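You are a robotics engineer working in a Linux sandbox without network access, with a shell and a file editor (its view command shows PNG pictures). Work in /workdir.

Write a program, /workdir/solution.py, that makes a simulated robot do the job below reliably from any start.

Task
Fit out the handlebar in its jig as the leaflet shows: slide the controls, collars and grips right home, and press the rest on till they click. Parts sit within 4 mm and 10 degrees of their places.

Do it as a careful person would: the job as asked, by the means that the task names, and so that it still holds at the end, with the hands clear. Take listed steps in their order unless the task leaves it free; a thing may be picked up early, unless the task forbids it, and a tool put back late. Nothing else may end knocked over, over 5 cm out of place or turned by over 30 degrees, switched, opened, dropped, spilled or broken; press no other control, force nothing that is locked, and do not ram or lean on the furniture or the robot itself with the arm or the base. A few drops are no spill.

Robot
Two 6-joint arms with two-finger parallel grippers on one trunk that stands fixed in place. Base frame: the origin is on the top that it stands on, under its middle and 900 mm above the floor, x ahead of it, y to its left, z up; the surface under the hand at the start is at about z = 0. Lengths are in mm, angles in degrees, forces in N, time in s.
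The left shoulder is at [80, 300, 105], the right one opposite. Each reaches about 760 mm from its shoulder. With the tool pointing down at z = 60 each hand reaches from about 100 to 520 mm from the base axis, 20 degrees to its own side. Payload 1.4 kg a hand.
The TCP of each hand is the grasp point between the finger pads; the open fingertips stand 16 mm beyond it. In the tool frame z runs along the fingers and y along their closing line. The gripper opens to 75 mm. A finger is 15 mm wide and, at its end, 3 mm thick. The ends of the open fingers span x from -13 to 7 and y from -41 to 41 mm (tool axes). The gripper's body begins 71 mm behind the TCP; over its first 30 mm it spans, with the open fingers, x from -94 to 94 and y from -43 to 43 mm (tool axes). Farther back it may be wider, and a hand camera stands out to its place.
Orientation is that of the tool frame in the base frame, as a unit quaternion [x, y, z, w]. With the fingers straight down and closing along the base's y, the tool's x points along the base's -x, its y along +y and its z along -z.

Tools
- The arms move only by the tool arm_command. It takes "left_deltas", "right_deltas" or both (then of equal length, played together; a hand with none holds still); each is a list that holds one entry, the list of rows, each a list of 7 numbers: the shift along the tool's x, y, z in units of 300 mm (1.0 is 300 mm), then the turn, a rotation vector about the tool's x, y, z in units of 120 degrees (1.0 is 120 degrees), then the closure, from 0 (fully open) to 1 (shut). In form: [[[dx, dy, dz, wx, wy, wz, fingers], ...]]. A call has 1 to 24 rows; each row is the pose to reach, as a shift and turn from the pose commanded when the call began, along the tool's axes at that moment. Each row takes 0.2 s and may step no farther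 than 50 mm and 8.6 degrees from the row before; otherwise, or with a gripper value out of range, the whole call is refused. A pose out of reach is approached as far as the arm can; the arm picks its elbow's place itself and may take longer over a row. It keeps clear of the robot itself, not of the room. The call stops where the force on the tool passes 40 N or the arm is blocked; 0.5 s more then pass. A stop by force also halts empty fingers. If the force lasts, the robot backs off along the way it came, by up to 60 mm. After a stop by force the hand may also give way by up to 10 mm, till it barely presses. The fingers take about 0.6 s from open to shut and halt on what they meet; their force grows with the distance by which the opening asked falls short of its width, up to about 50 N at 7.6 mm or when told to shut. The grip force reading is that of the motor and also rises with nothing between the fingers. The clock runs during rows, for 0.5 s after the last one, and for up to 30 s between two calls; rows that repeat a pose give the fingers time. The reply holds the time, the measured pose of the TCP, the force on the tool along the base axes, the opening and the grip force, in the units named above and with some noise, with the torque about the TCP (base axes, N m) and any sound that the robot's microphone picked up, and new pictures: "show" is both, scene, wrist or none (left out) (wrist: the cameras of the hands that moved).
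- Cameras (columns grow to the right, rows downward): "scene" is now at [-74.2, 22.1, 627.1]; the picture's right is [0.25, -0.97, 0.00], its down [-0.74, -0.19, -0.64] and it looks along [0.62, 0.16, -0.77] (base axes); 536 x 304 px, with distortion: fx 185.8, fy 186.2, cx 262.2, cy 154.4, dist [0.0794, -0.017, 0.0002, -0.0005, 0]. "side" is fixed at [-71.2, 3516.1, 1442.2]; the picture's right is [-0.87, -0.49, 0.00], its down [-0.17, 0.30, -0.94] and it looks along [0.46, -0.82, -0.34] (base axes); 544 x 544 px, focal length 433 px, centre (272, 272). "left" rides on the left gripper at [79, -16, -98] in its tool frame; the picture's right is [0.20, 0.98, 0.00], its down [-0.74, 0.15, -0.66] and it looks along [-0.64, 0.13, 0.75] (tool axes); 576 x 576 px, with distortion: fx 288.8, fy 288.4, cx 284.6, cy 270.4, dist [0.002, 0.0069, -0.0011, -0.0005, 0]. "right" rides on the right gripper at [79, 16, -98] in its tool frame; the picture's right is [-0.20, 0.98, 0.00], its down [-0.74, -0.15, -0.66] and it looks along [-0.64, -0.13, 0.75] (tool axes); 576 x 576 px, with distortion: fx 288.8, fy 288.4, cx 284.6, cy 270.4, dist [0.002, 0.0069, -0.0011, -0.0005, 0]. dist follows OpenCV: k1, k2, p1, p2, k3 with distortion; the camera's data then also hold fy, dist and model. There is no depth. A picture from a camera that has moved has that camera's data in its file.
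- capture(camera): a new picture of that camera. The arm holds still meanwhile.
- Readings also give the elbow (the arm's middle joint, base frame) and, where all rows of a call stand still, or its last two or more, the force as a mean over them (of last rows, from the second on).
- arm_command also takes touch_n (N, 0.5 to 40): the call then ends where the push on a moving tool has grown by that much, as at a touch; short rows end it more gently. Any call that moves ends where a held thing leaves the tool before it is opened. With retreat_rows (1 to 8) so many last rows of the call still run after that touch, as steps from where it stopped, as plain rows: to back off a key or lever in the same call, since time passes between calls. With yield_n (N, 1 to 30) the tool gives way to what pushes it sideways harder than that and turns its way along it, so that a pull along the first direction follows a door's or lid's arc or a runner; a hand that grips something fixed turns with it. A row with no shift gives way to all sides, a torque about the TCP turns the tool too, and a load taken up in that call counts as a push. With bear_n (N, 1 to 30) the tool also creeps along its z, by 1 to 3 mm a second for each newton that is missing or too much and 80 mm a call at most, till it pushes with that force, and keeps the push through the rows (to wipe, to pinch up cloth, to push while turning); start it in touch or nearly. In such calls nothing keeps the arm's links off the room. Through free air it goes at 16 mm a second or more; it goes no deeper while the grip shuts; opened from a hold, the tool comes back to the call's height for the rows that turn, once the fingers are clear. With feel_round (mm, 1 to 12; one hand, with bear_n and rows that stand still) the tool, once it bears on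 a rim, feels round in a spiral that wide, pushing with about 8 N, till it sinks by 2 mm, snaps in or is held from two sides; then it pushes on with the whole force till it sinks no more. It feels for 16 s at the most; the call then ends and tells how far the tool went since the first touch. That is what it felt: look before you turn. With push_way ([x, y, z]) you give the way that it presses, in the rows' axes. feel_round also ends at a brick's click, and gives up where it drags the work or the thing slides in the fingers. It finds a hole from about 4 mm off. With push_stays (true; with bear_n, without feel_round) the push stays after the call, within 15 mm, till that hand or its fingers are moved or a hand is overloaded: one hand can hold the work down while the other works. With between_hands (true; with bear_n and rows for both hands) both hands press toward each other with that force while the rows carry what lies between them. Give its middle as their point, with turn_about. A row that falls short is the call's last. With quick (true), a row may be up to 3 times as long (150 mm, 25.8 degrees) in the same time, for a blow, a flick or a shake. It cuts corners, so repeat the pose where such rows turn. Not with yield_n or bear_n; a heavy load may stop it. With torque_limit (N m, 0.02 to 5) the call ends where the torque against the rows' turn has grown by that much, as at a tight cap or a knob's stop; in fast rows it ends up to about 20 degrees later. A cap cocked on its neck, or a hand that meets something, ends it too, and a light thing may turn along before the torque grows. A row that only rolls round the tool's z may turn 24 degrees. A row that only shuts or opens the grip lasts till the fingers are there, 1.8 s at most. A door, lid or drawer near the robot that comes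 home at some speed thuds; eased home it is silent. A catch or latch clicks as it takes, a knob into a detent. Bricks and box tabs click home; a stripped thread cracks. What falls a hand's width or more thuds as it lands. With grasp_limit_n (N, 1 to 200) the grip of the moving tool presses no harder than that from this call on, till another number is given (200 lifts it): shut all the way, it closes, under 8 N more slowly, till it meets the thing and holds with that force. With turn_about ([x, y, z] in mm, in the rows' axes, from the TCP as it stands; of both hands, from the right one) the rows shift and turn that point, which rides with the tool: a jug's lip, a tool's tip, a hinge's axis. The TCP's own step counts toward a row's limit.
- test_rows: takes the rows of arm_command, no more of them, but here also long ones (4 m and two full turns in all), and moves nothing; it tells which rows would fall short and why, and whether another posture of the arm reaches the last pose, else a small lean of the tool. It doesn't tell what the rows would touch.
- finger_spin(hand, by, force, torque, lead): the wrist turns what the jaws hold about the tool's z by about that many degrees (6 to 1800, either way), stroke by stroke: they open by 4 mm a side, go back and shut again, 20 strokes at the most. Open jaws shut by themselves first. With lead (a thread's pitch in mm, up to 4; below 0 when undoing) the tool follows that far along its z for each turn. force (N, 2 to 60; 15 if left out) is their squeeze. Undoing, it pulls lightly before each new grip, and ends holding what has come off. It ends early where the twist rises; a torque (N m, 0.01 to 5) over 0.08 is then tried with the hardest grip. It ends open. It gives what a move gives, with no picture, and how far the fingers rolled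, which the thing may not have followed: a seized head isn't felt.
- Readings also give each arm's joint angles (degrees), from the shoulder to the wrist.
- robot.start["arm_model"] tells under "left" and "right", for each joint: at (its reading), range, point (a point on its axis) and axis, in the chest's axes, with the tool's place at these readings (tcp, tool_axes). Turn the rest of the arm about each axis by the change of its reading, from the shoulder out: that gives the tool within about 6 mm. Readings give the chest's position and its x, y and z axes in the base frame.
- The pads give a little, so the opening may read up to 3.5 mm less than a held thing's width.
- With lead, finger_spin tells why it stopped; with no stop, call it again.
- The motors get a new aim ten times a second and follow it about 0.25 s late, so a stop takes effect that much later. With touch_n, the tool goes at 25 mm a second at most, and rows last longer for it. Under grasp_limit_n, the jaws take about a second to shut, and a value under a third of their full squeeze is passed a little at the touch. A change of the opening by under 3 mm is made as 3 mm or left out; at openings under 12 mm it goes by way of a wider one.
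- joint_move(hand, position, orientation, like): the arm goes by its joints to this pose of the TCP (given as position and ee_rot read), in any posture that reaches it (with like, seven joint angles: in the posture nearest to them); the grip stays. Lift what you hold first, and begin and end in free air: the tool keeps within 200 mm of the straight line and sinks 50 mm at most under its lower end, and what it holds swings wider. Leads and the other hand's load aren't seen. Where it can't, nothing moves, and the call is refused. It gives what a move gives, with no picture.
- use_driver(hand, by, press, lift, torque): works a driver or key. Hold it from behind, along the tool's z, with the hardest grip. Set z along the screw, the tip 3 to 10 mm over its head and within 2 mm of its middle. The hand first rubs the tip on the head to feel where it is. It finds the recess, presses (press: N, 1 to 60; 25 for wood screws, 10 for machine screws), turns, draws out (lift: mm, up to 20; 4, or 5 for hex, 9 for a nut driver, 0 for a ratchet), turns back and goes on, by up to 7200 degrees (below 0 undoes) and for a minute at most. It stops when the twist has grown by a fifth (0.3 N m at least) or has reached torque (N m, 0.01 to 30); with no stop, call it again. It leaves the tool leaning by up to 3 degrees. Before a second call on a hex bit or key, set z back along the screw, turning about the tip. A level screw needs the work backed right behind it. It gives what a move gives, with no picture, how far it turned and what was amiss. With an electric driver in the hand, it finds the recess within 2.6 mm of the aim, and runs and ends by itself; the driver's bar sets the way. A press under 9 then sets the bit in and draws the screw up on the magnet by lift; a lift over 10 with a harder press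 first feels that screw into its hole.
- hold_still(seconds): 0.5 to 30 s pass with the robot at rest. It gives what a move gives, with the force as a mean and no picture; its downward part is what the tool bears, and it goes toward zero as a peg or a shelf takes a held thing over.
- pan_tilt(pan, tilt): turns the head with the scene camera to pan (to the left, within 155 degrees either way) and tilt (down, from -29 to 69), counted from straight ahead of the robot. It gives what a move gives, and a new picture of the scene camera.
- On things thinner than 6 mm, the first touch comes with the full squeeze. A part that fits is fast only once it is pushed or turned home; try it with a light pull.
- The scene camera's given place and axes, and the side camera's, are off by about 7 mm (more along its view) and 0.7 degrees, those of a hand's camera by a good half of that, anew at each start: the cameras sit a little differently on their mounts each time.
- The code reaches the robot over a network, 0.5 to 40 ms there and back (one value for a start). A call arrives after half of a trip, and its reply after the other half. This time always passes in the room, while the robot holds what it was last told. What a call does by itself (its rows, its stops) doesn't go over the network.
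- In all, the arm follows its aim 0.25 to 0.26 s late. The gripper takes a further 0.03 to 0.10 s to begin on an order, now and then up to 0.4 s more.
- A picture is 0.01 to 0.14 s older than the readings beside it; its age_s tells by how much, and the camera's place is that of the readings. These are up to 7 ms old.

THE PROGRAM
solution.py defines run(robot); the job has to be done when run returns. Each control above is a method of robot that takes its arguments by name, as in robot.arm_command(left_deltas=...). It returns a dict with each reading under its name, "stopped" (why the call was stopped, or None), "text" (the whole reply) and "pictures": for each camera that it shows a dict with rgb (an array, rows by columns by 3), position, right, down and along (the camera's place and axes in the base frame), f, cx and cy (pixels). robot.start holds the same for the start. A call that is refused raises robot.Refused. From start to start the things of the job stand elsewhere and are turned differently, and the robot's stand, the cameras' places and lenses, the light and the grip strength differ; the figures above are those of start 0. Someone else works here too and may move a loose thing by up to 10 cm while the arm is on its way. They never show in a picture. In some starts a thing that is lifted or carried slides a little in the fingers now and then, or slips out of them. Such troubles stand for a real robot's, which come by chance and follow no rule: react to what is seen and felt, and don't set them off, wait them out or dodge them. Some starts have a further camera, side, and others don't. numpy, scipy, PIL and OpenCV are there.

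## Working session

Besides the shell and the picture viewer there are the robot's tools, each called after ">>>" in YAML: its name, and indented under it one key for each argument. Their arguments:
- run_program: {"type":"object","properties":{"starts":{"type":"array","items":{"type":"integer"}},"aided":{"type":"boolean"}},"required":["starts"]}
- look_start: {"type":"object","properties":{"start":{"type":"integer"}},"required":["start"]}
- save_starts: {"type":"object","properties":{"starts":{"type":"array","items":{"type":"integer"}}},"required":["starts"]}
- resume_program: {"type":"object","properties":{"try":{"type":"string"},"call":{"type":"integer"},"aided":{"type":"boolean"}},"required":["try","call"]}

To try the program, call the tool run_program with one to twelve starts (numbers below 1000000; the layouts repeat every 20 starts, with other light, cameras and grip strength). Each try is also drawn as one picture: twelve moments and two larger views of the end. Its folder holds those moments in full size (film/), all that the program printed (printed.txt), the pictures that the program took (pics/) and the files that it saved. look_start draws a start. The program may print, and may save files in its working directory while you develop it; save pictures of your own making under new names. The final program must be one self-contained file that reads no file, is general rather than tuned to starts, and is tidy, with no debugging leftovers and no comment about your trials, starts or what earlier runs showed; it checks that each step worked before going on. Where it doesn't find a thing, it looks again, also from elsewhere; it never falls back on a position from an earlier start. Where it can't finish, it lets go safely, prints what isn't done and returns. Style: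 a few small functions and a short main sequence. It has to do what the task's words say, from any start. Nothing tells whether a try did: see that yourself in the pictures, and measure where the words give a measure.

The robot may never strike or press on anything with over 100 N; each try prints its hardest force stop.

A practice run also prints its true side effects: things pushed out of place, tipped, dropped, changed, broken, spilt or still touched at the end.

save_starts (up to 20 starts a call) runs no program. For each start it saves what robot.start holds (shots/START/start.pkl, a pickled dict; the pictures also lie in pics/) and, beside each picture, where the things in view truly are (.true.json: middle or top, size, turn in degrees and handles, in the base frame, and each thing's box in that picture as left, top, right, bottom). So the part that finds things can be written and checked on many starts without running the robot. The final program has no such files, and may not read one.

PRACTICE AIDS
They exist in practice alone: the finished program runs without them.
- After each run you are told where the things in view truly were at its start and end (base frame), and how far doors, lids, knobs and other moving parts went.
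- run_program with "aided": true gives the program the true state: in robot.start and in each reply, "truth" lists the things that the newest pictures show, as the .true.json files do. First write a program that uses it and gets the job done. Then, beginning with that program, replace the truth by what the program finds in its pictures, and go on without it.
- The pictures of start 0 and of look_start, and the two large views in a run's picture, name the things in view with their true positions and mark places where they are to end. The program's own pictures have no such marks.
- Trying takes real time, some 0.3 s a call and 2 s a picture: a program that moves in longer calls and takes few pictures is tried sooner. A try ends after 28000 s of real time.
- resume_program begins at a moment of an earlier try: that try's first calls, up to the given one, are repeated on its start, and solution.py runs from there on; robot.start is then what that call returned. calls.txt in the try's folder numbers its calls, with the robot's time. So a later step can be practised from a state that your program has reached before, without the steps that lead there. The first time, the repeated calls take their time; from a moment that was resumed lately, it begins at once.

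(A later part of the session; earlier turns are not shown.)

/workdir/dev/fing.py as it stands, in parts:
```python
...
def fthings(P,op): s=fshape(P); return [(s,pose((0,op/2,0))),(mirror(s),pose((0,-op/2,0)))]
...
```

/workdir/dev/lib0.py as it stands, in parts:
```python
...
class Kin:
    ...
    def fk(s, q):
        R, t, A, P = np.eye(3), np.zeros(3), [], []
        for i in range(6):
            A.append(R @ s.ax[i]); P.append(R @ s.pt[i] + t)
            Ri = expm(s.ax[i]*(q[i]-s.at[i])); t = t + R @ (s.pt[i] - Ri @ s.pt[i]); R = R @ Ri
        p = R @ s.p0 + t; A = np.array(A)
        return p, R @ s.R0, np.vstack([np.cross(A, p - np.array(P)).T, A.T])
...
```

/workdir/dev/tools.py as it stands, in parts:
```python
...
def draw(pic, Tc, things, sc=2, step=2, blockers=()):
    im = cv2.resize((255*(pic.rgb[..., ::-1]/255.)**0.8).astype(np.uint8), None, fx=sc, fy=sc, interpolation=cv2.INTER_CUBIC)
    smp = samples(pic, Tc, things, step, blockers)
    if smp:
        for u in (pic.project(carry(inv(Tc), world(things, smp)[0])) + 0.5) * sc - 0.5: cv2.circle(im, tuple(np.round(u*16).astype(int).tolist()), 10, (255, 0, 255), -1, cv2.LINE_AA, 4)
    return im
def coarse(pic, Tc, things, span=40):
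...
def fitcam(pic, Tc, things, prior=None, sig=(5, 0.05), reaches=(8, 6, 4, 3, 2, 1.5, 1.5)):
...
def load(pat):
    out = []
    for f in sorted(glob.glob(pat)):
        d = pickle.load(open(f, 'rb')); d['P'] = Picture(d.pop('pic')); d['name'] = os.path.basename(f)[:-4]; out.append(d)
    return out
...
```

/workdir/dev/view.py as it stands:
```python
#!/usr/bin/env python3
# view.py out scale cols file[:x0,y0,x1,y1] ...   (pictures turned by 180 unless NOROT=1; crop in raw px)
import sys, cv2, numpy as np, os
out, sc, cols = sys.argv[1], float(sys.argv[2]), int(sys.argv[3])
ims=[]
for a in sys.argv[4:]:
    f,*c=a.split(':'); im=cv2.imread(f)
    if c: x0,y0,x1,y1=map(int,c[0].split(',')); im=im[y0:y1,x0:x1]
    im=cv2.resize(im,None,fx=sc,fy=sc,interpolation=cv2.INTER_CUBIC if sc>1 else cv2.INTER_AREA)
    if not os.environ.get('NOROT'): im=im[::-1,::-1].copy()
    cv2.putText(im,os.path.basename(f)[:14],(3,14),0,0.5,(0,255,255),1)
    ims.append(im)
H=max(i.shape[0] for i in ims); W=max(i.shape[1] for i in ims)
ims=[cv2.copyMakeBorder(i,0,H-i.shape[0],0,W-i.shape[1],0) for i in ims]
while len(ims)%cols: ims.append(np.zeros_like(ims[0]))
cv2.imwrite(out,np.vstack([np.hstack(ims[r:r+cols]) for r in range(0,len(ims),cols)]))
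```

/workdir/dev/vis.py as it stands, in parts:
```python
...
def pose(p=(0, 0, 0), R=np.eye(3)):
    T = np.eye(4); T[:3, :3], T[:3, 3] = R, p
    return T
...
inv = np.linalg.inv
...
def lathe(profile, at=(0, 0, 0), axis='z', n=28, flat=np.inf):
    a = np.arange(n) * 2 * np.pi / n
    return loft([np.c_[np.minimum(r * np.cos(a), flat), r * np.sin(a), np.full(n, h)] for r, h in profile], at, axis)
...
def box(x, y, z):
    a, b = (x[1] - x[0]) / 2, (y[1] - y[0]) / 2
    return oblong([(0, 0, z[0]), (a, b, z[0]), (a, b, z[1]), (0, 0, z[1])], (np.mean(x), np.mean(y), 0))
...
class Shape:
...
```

View /workdir/dev/o.png

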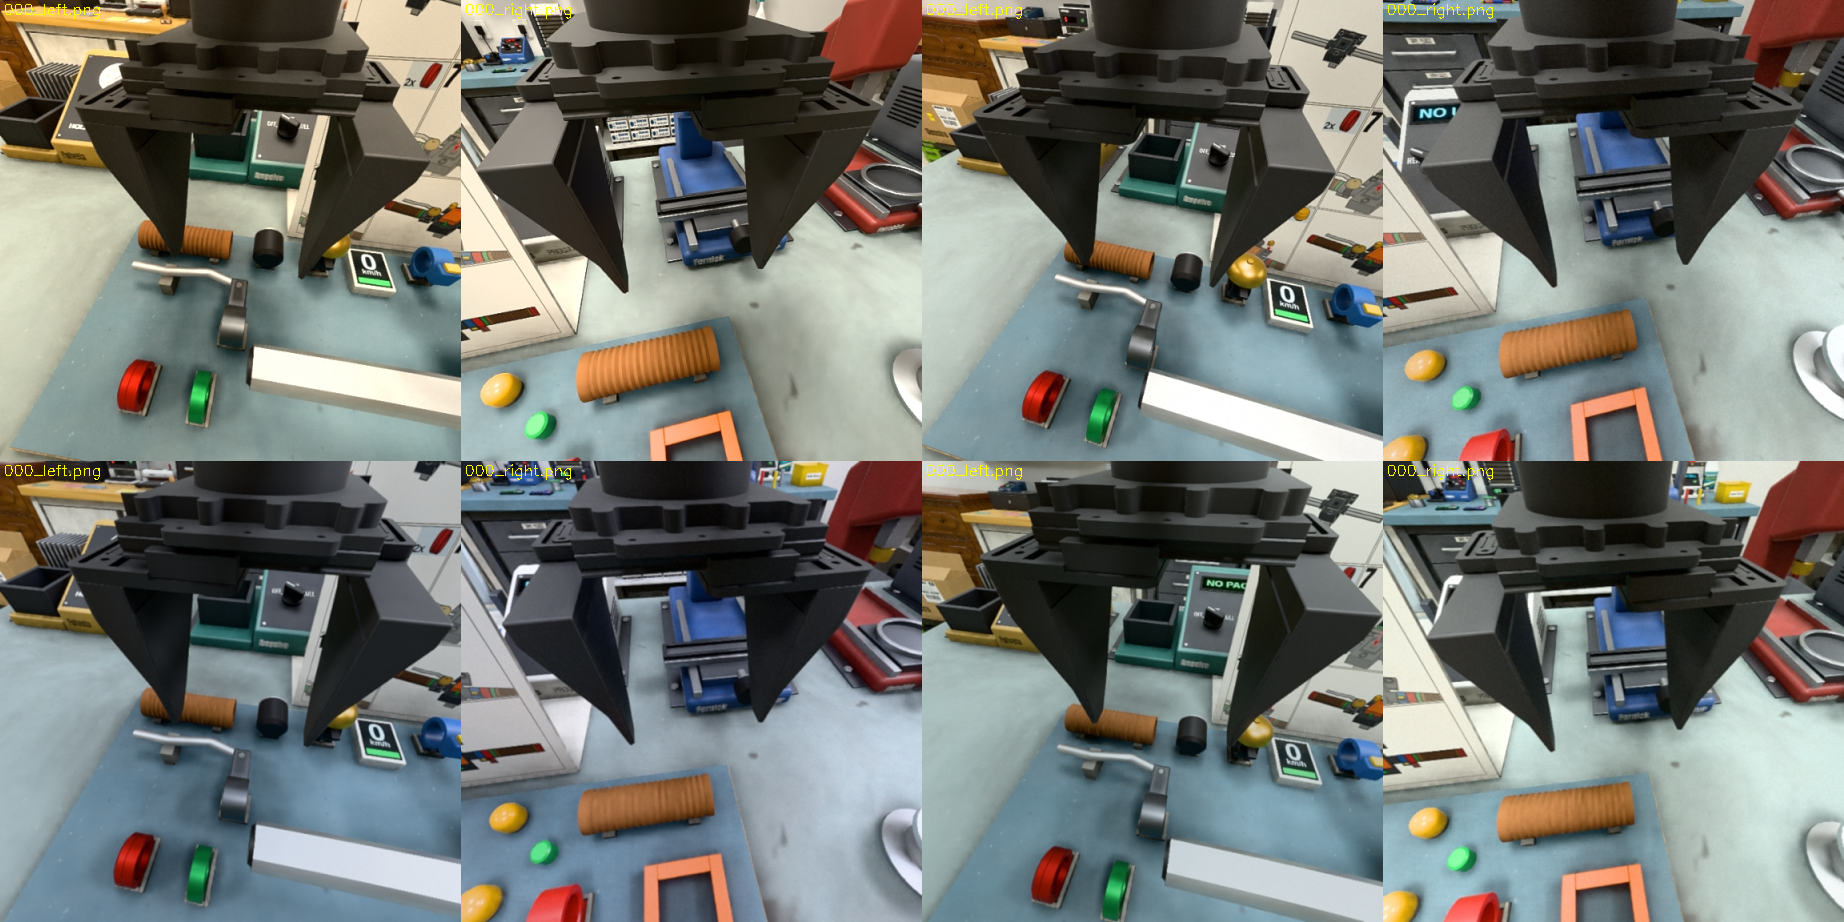

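```bash
cd /workdir; python dev/view.py dev/o.png 0.5 6 runs/003_start0/pics/0[0-9][0-9]_left.png runs/003_start0/pics/0[0-9][0-9]_right.png; cat runs/003_start0/calls.txt | head -10; cat runs/006_start0/printed.txt | head -40
```

```text
1 1.4 s arm_command
2 3.0 s arm_command
3 3.0 s capture
4 3.9 s arm_command
5 3.9 s capture
6 4.8 s arm_command
7 4.8 s capture
8 6.0 s arm_command
9 6.0 s capture
10 6.9 s arm_command
 left p [268.6 107.7 172.3] err [-1.4 -2.3 -2.7] dq [ 0.11 -0.43  1.05 -1.2  -1.11 -1.8 ] f [-1.7  1.5 -2.4] op 75.1
[283.34 -37.75 300.69] 28.6380519358643
[285.45 -10.34 247.22] 36.26625166186141
[234.29  -6.9  298.09] 47.18683334329769
[283.34 -37.75 300.69] 28.6380519358643
[285.45 -10.34 247.22] 36.26625166186141
[234.29  -6.9  298.09] 47.18683334329769
[295.35 -47.61 281.63] 21.98981785272585
[207.4  -34.05 281.63] 50.25594354636304
```

View /workdir/dev/o.png

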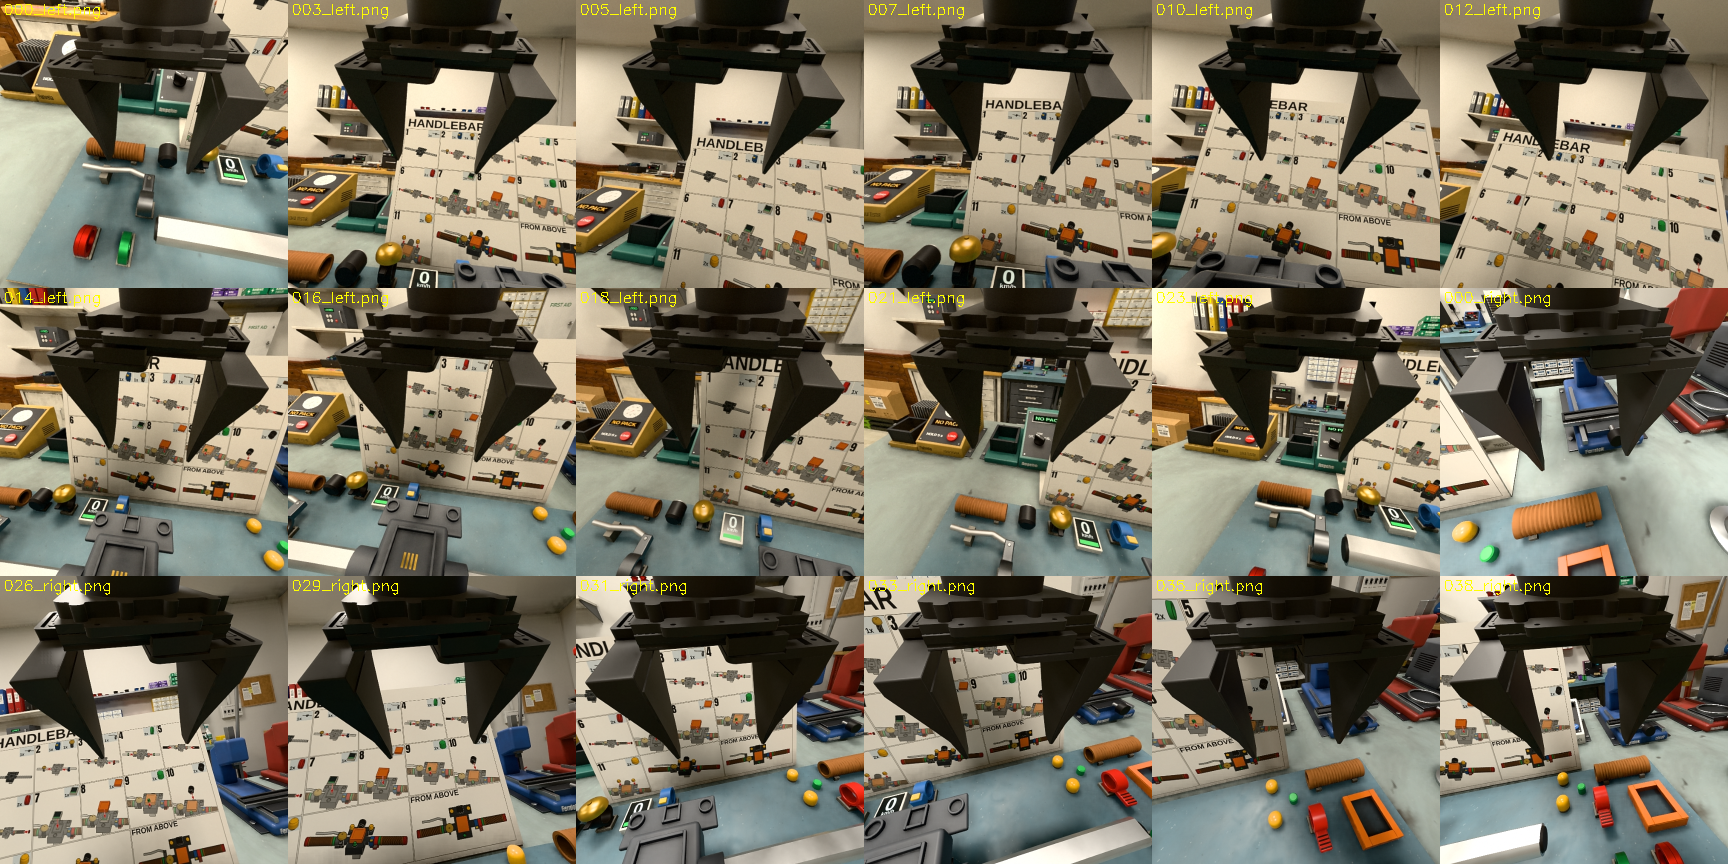

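```bash
cd /workdir; cat dev/ex3.py; ls runs/005_start0 | tr '\n' ' ' | head -c 600; echo; cat dev/t8.py; python - <<'E'
import pickle,numpy as np,glob
np.set_printoptions(precision=2,suppress=True,linewidth=200)
st=pickle.load(open('shots/0/start.pkl','rb'))
print(st['arm_model']['left'])
for run in ['005_start0','005_start3']:
    for f in sorted(glob.glob(f'runs/{run}/log*.pkl')):
        L=pickle.load(open(f,'rb')); q=np.degrees([l['q'] for l in L]); qc=np.degrees([l['qc'] for l in L])
        d=np.diff(q,axis=0); lag=(qc-q)[1:]
        print(f,len(L)); 
        print(' +',np.array([np.median(lag[d[:,j]>0.4,j]) if (d[:,j]>0.4).any() else np.nan for j in range(6)]),' -',np.array([np.median(lag[d[:,j]<-0.4,j]) if (d[:,j]<-0.4).any() else np.nan for j in range(6)]))
E
```

```text
def goq(A, q, **kw):
    p, R, _ = A.k.fk(q); return A.go(p, R, **kw)
def run(robot):
    out = open('log.txt', 'w')
    for side in ['left', 'right']:
        A = Arm(robot, side); sg = 1 if side == 'left' else -1
        A.go([230, 330*sg, 150], ori(-20*sg, 0))
        A.go([220, 330*sg+(150 if sg > 0 else 0)*0.5, 120], ori(70 if sg > 0 else -60, 20))
        for i, g in enumerate([0, 0.25, 0.5, 0.75, 0.9, 1.0, 0]):
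            A.go(g=g, hold=4); A.snap(f'g{side[0]}{i}')
        R = A.lean([280, 70, 100], ori(-30*sg, 0), 15); p = A.aim([270, 70+20*sg, 105], R, 170)
        A.go([250, 200*sg, 170], A.lean([250, 200*sg, 170], ori(0, 0), 15))
        r = robot.joint_move(hand=side, position=[float(v) for v in p], orientation=[float(v) for v in Rot.from_matrix(R).as_quat()])
        print(r['text'], file=out); A.note(r); A.cp, A.cR = p, R
        q0 = A.k.ik(p, R, A.q); st = np.radians([0.35, -0.45, 0.5, -0.6, 0.7, 1.1]); n = 0; A.log = []
        for k in [8, 7, 6, 5, 4, 3, 2, 1, 0, -1, -2, -1, 0, 1, 2, 3, 4, 5, 6, 7, 8, 0, 8, 0]:
            goq(A, q0 + (k-3)*st); A.snap(f's{side[0]}{n:02d}'); n += 1
        r = robot.hold_still(seconds=10); A.note(r); A.snap(f's{side[0]}{n:02d}')
        pickle.dump(A.log, open(f'log_{side}.pkl', 'wb')); A.log = []
        A.go([250, 200*sg, 170], A.lean([250, 200*sg, 170], ori(0, 0), 15))
        # stiffness: press shut fingers on the bench
        x, y = (230, 430) if sg > 0 else (230, -350)
        A.go([x, y, 130], ori(0, 0), g=1); A.go([x, y, 50])
        r = A.go([x, y, -5], step=5, touch_n=6); print(r['text'], file=out)
        z = A.p.copy()
        for d in [0, 0, 3, 6, 9, 12, 15, 9, 3, -3, -10, -30]:
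            r = A.go(z - [0, 0, d], hold=2); print(d, A.p, A.f, np.degrees(A.q - A.log[-1]['qc']), A.k.fk(A.q)[2].T @ np.r_[A.f/1000, A.m], r['stopped'], file=out)
        A.go([x, y, 130]); A.go([280, 330*sg, 150], g=0)
calls.txt film film.png gl0.pkl gl1.pkl gl2.pkl gl3.pkl gl4.pkl gl5.pkl gl6.pkl gr0.pkl gr1.pkl gr2.pkl gr3.pkl gr4.pkl gr5.pkl gr6.pkl log.txt log_left.pkl log_right.pkl pics printed.txt sl00.pkl sl01.pkl sl02.pkl sl03.pkl sl04.pkl sl05.pkl sl06.pkl sl07.pkl sl08.pkl sl09.pkl sl10.pkl sl11.pkl sl12.pkl sl13.pkl sl14.pkl sl15.pkl sl16.pkl sl17.pkl sl18.pkl sl19.pkl sl20.pkl sl21.pkl sl22.pkl sl23.pkl sl24.pkl solution.py sr00.pkl sr01.pkl sr02.pkl sr03.pkl sr04.pkl sr05.pkl sr06.pkl sr07.pkl sr08.pkl sr09.pkl sr10.pkl sr11.pkl sr12.pkl sr13.pkl sr14.pkl sr15.pkl sr16.pkl sr17.pkl sr18.pkl sr19
from tools import *; import model1, lib0
P,_=pickle.load(open('ba3.pkl','rb')); th=model1.things(P)
for run,s0 in [('005_start0',0),('005_start3',3)]:
  st=pickle.load(open(f'../shots/{s0}/start.pkl','rb'))
  for side in ['left','right']:
    V=load(f'../runs/{run}/s{side[0]}*.pkl'); log=pickle.load(open(f'../runs/{run}/log_{side}.pkl','rb')); log.append(log[-1]); k=lib0.Kin(st,side)
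    E=np.eye(4); out=[]
    for i,v in enumerate(V):
        p=v['P']; p.mask=np.zeros((576,576),bool); p.mask[200:]=1
        T,_=coarse(p,p.T@E,th,40 if i==0 else 14); T,q,n,H=fitcam(p,T,th,p.T@E,(20,0.1),(8,6,4,3,2,2,1.5,1.5,1.5)); E=inv(p.T)@T
        if i==0: M=inv(pose(v['p'],v['R']))@p.T; E0=T@inv(p.T)
        Tr=p.T@inv(M); qr=k.ik(Tr[:3,3],Tr[:3,:3],v['q']); Tt=T@inv(M); qt=k.ik(Tt[:3,3],Tt[:3,:3],v['q'])
        out.append(np.r_[q,np.degrees(log[i]['qc']-qr),np.degrees(qr-qt)])
    out=np.array(out); out[:,7:]-=out[[10,20],7:].mean(0); print(run,side)
    np.set_printoptions(precision=1,formatter={'float':lambda x:f'{x:5.2f}'})
    print(out if (s0,side)==(0,'left') else out[[0,9,10,19,20,21,22,23,24]])
{'at': [0.72, 4.2, 0.01, 100.38, 75.95, 89.32, 1.04], 'range': [[-148.0, 173.0], [-88.0, 118.0], [0.0, 0.0], [2.0, 175.0], [-88.0, 88.0], [2.0, 178.0], [-118.0, 118.0]], 'point': [[60.0, 300.0, -40.9], [80.0, 299.7, 0.0], [80.0, 299.7, 0.0], [99.3, 299.5, 263.3], [351.5, 296.3, 259.7], [390.3, 295.9, 185.4], [350.5, 295.9, 150.4]], 'axis': [[0.0, 0.0, -1.0], [0.0125, 0.9999, 0.0], [0.0, 0.0, 0.0], [0.0125, 0.9999, 0.0], [0.0125, 0.9999, 0.0], [0.9999, -0.0125, -0.0092], [0.0093, 0.0117, 0.9999]], 'slides': [False, False, False, False, False, False, False], 'tcp': [305.3, 294.2, 19.9], 'tool_axes': [[-0.9999, -0.0056, 0.0094], [-0.0058, 0.9999, -0.0117], [-0.0093, -0.0117, -0.9999]]}
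runs/005_start0/log_left.pkl 24
 + [0.38 1.1  0.72 0.83 0.8  0.9 ]  - [-0.47 -1.15 -1.23 -0.82 -0.8  -1.  ]
runs/005_start0/log_right.pkl 24
 + [ 0.26  1.49 -0.21  1.25  0.85  1.08]  - [-0.29 -1.36 -1.31 -0.6  -1.05 -1.12]
runs/005_start3/log_left.pkl 24
 + [0.35 0.92 0.8  1.15 1.04 0.87]  - [-0.3  -1.28 -1.3  -1.1  -1.11 -1.03]
runs/005_start3/log_right.pkl 24
 + [0.35 1.15 0.7  0.97 0.88 0.87]  - [-0.25 -1.77 -1.05 -1.03 -0.97 -0.88]
```

```bash
cd /workdir; python dev/crop.py dev/o.png 240,308,26,28 240,-252,26,28 382,358,26,60 378,212,42,38 379,267,30,30 336,-142,22,20
```

```text
(no output)
```

View /workdir/dev/o.png

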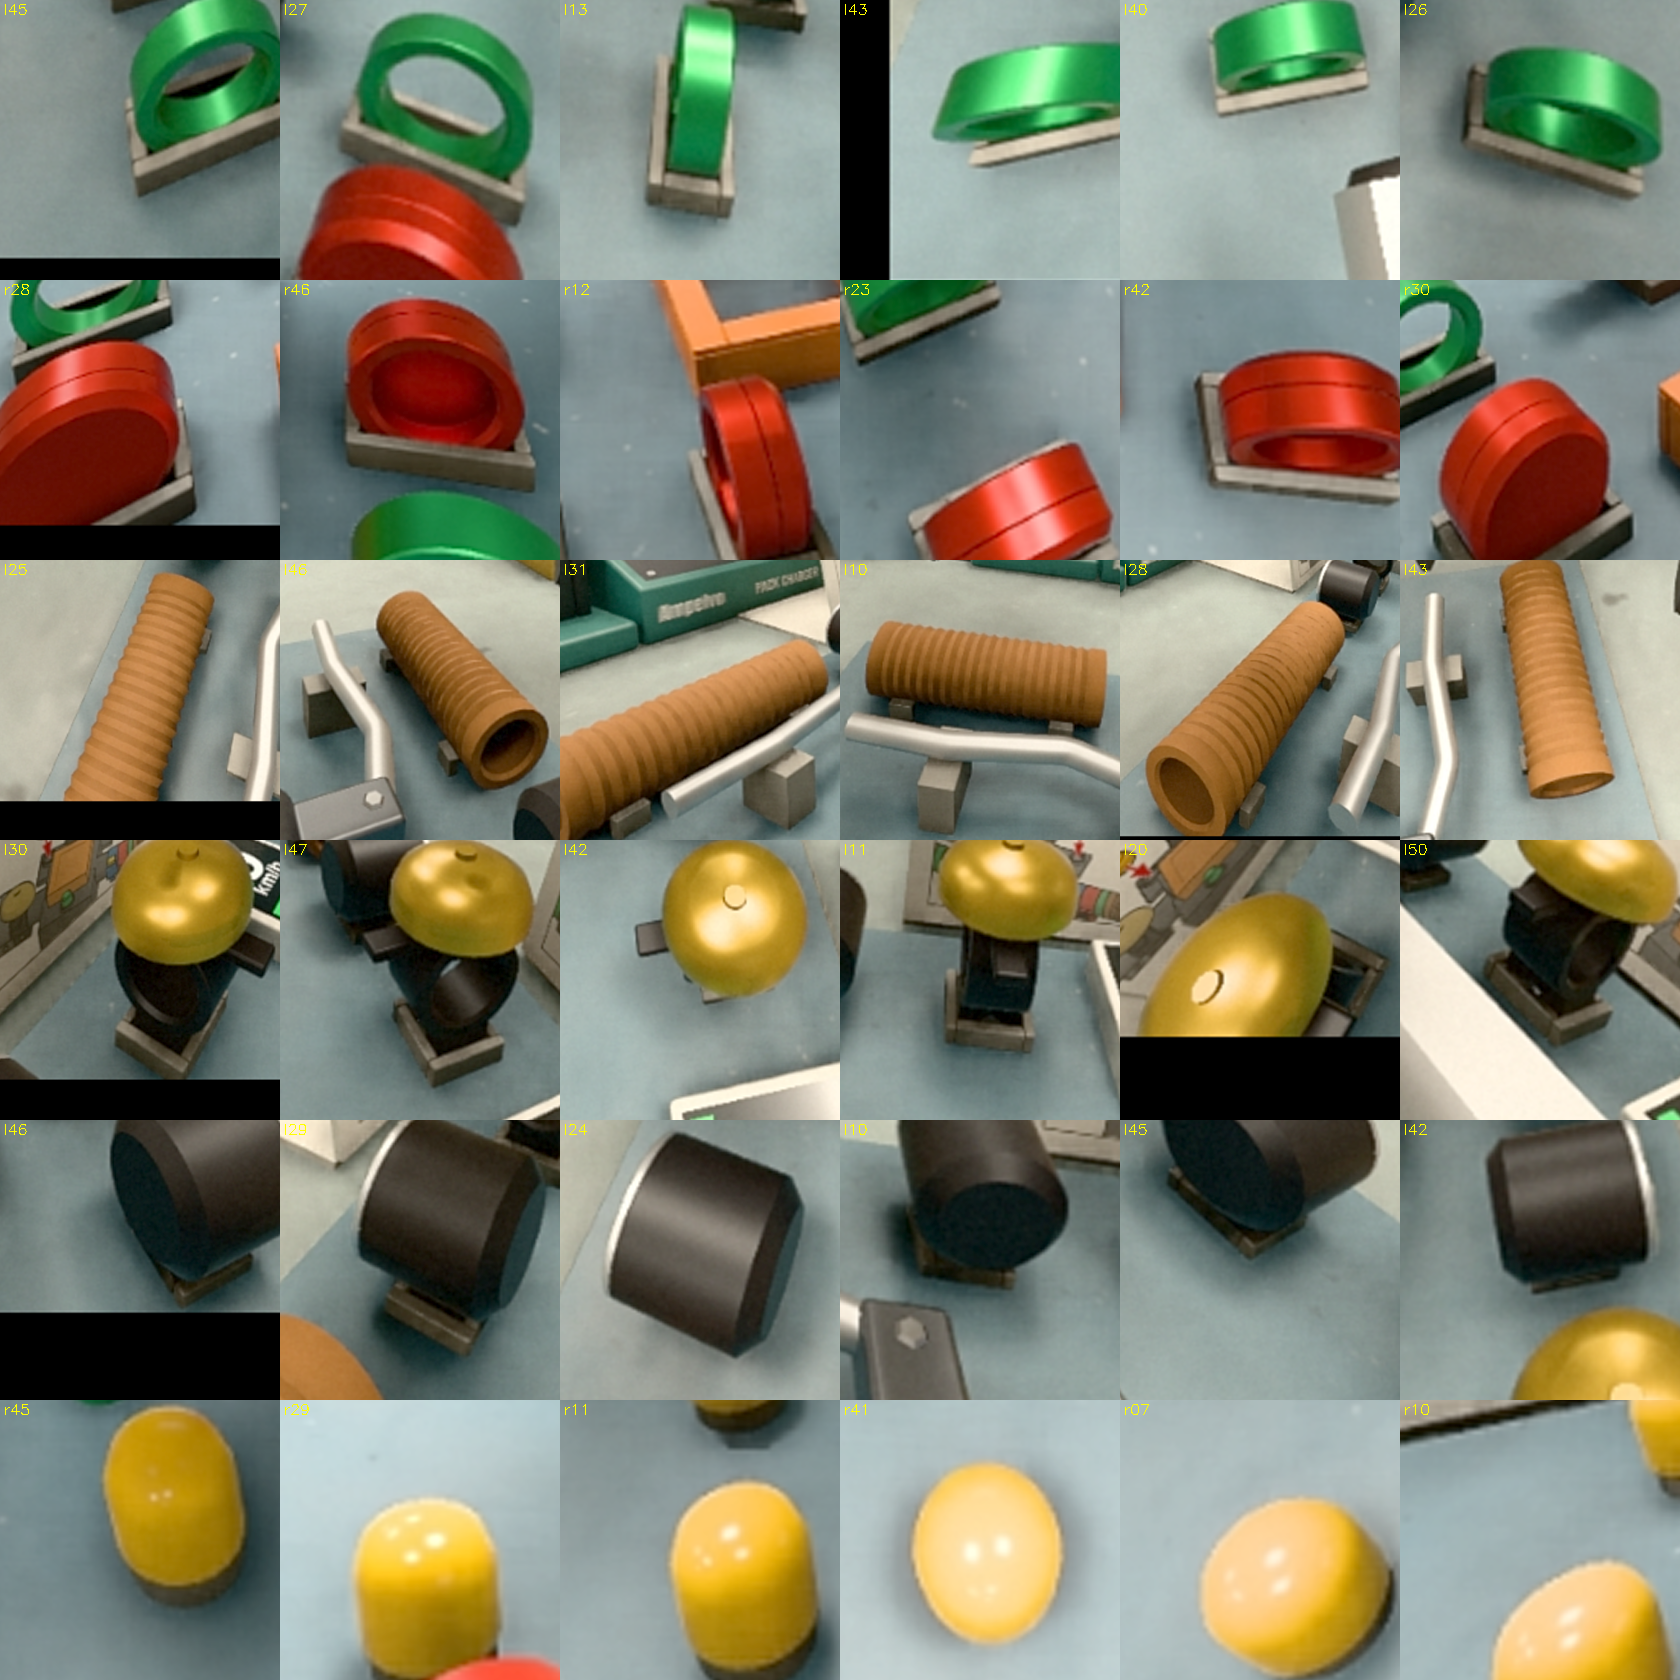

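```bash
cd /workdir/dev; cat > t9.py <<'E'
from tools import *
import fing
P=pickle.load(open('fing.pkl','rb'))
ims=[]
for i in (0,2,4,7):
    o=load(f'../runs/006_start0/o{i}.pkl')[0]; l=pickle.load(open(f'../runs/006_start0/p{i}.pkl','rb')); M=inv(pose(l['p'],l['R']))@o['P'].T
    th=fing.fthings(P,l['op'])
    M,_=coarse(o['P'],M,th,40)
    M,q,n,H=fitcam(o['P'],M,th,None,(20,0.1))
    th+=[(Shape(box((-90,2),(-43,43),(-101,-66))),np.eye(4)),(Shape(box((66,96),(-31,-1),(-120,-92))),np.eye(4)),(Shape(lathe([(0,-200),(36,-200),(36,-100),(0,-100)],(-44,0,0))),np.eye(4))]
    ims.append(draw(o['P'],M,th,1.5,4)[:600][::-1,::-1]); print(q,M[:3,3])
cv2.imwrite('o.png',np.vstack([np.hstack(ims[:2]),np.hstack(ims[2:])]))
E
python t9.py
```

```text
0.5333333333333333 [ -27.32 -264.97 -106.09]
0.47685185185185186 [  77.18 -213.96 -115.72]
0.7764705882352941 [ -22.41 -231.56  -39.14]
0.538961038961039 [-181.68 -228.7   -24.72]
```

View /workdir/dev/o.png

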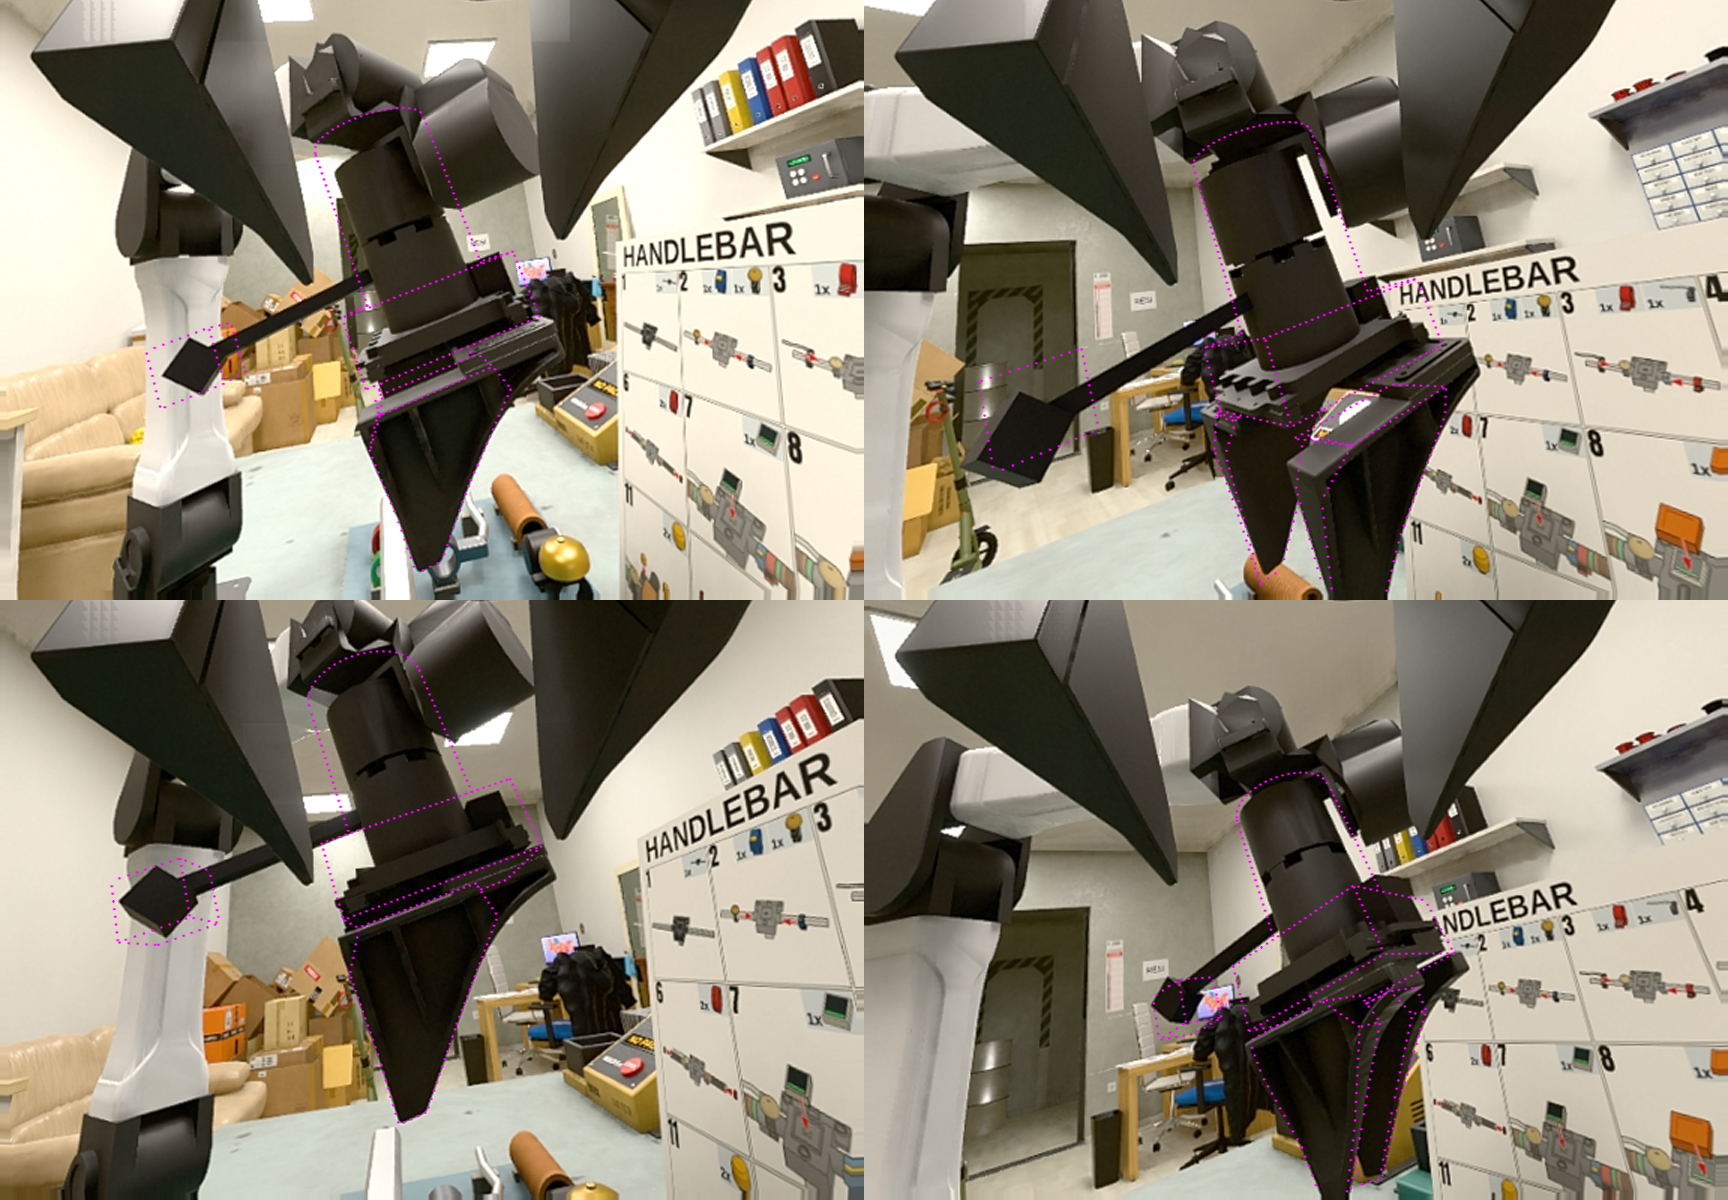

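```bash
cd /workdir; cut -c1-420 runs/005_start0/log.txt | head -34; python - <<'E'
import pickle,numpy as np,sys
sys.path.insert(0,'dev'); import lib0
np.set_printoptions(precision=2,suppress=True,linewidth=200)
st=pickle.load(open('shots/0/start.pkl','rb'))
for side in ['left','right']:
    k=lib0.Kin(st,side); L=pickle.load(open(f'runs/004_start0/log_{side}.pkl','rb'))
    tau=np.array([k.fk(l['q'])[2].T@np.r_[l['f']/1000,l['m']] for l in L]); d=np.array([l['q']-l['qc'] for l in L])
    print(side,[np.polyfit(d[:,j],tau[:,j],1).round(2) for j in range(6)],[np.corrcoef(d[:,j],tau[:,j])[0,1].round(2) for j in range(6)])
E
```

```text
time: 20.3
left_position: [288.2, 95.1, 173.0]
left_ee_rot: [0.24, 0.963, -0.065, 0.108]
left_force: [-2.5, 1.4, -3.1]
left_moment: [0.02, -0.03, 0.02]
left_opening: 75.1
left_gripper_force: 0.3
left_joint angles: [39.5, 4.5, 0.0, 88.3, 72.8, 88.6, 11.8]
left_elbow: [91.1, 274.0, 367.9]
right_position: [396.8, -293.2, 126.8]
right_ee_rot: [0.005, 1.0, 0.008, -0.01]
right_force: [0.3, -0.7, -0.5]
right_moment: [0.02, 0.01, 0.02]
right_opening: 75.1
right_gripper_force: 0.0
right_joint angles: [0.5, 25.6, 0.0, 72.9, 82.6, 89.1, 1.1]
right_elbow: [194.1, -299.1, 342.9]
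chest position: [-0.2, 0.0, 104.9]
chest axes: [[1.0, 0.0, 0.0], [0.0, 1.0, 0.0], [0.0, 0.0, 1.0]]
head pan, tilt: [14.4, 50.1]
time: 55.9
left_position: [232.7, 428.9, 29.4]
left_ee_rot: [-0.004, 1.0, -0.003, 0.006]
left_force: [1.0, -0.6, 4.5]
left_moment: [0.03, 0.02, 0.04]
left_opening: 0.0
left_gripper_force: 39.2
left_joint angles: [-31.3, -0.4, 0.0, 127.2, 52.7, 89.3, -30.8]
left_elbow: [76.1, 309.9, 368.9]
right_position: [396.8, -293.1, 126.8]
right_ee_rot: [0.005, 1.0, 0.008, -0.01]
right_force: [0.4, 1.2, 0.0]
right_moment: [0.0, -0.01, -0.01]
right_opening: 75.1
left [array([ 8.46, -0.01]), array([-18.03,   0.16]), array([40.24,  0.52]), array([-12.88,   0.34]), array([-1.29,  0.  ]), array([ 1.59, -0.02])] [np.float64(0.29), np.float64(-0.71), np.float64(0.88), np.float64(-0.49), np.float64(-0.19), np.float64(0.48)]
right [array([ 1.56, -0.  ]), array([-16.23,   0.07]), array([44.49, -0.02]), array([-3.37,  0.1 ]), array([-2.69, -0.02]), array([ 1.12, -0.  ])] [np.float64(0.14), np.float64(-0.59), np.float64(0.87), np.float64(-0.15), np.float64(-0.43), np.float64(0.42)]
```

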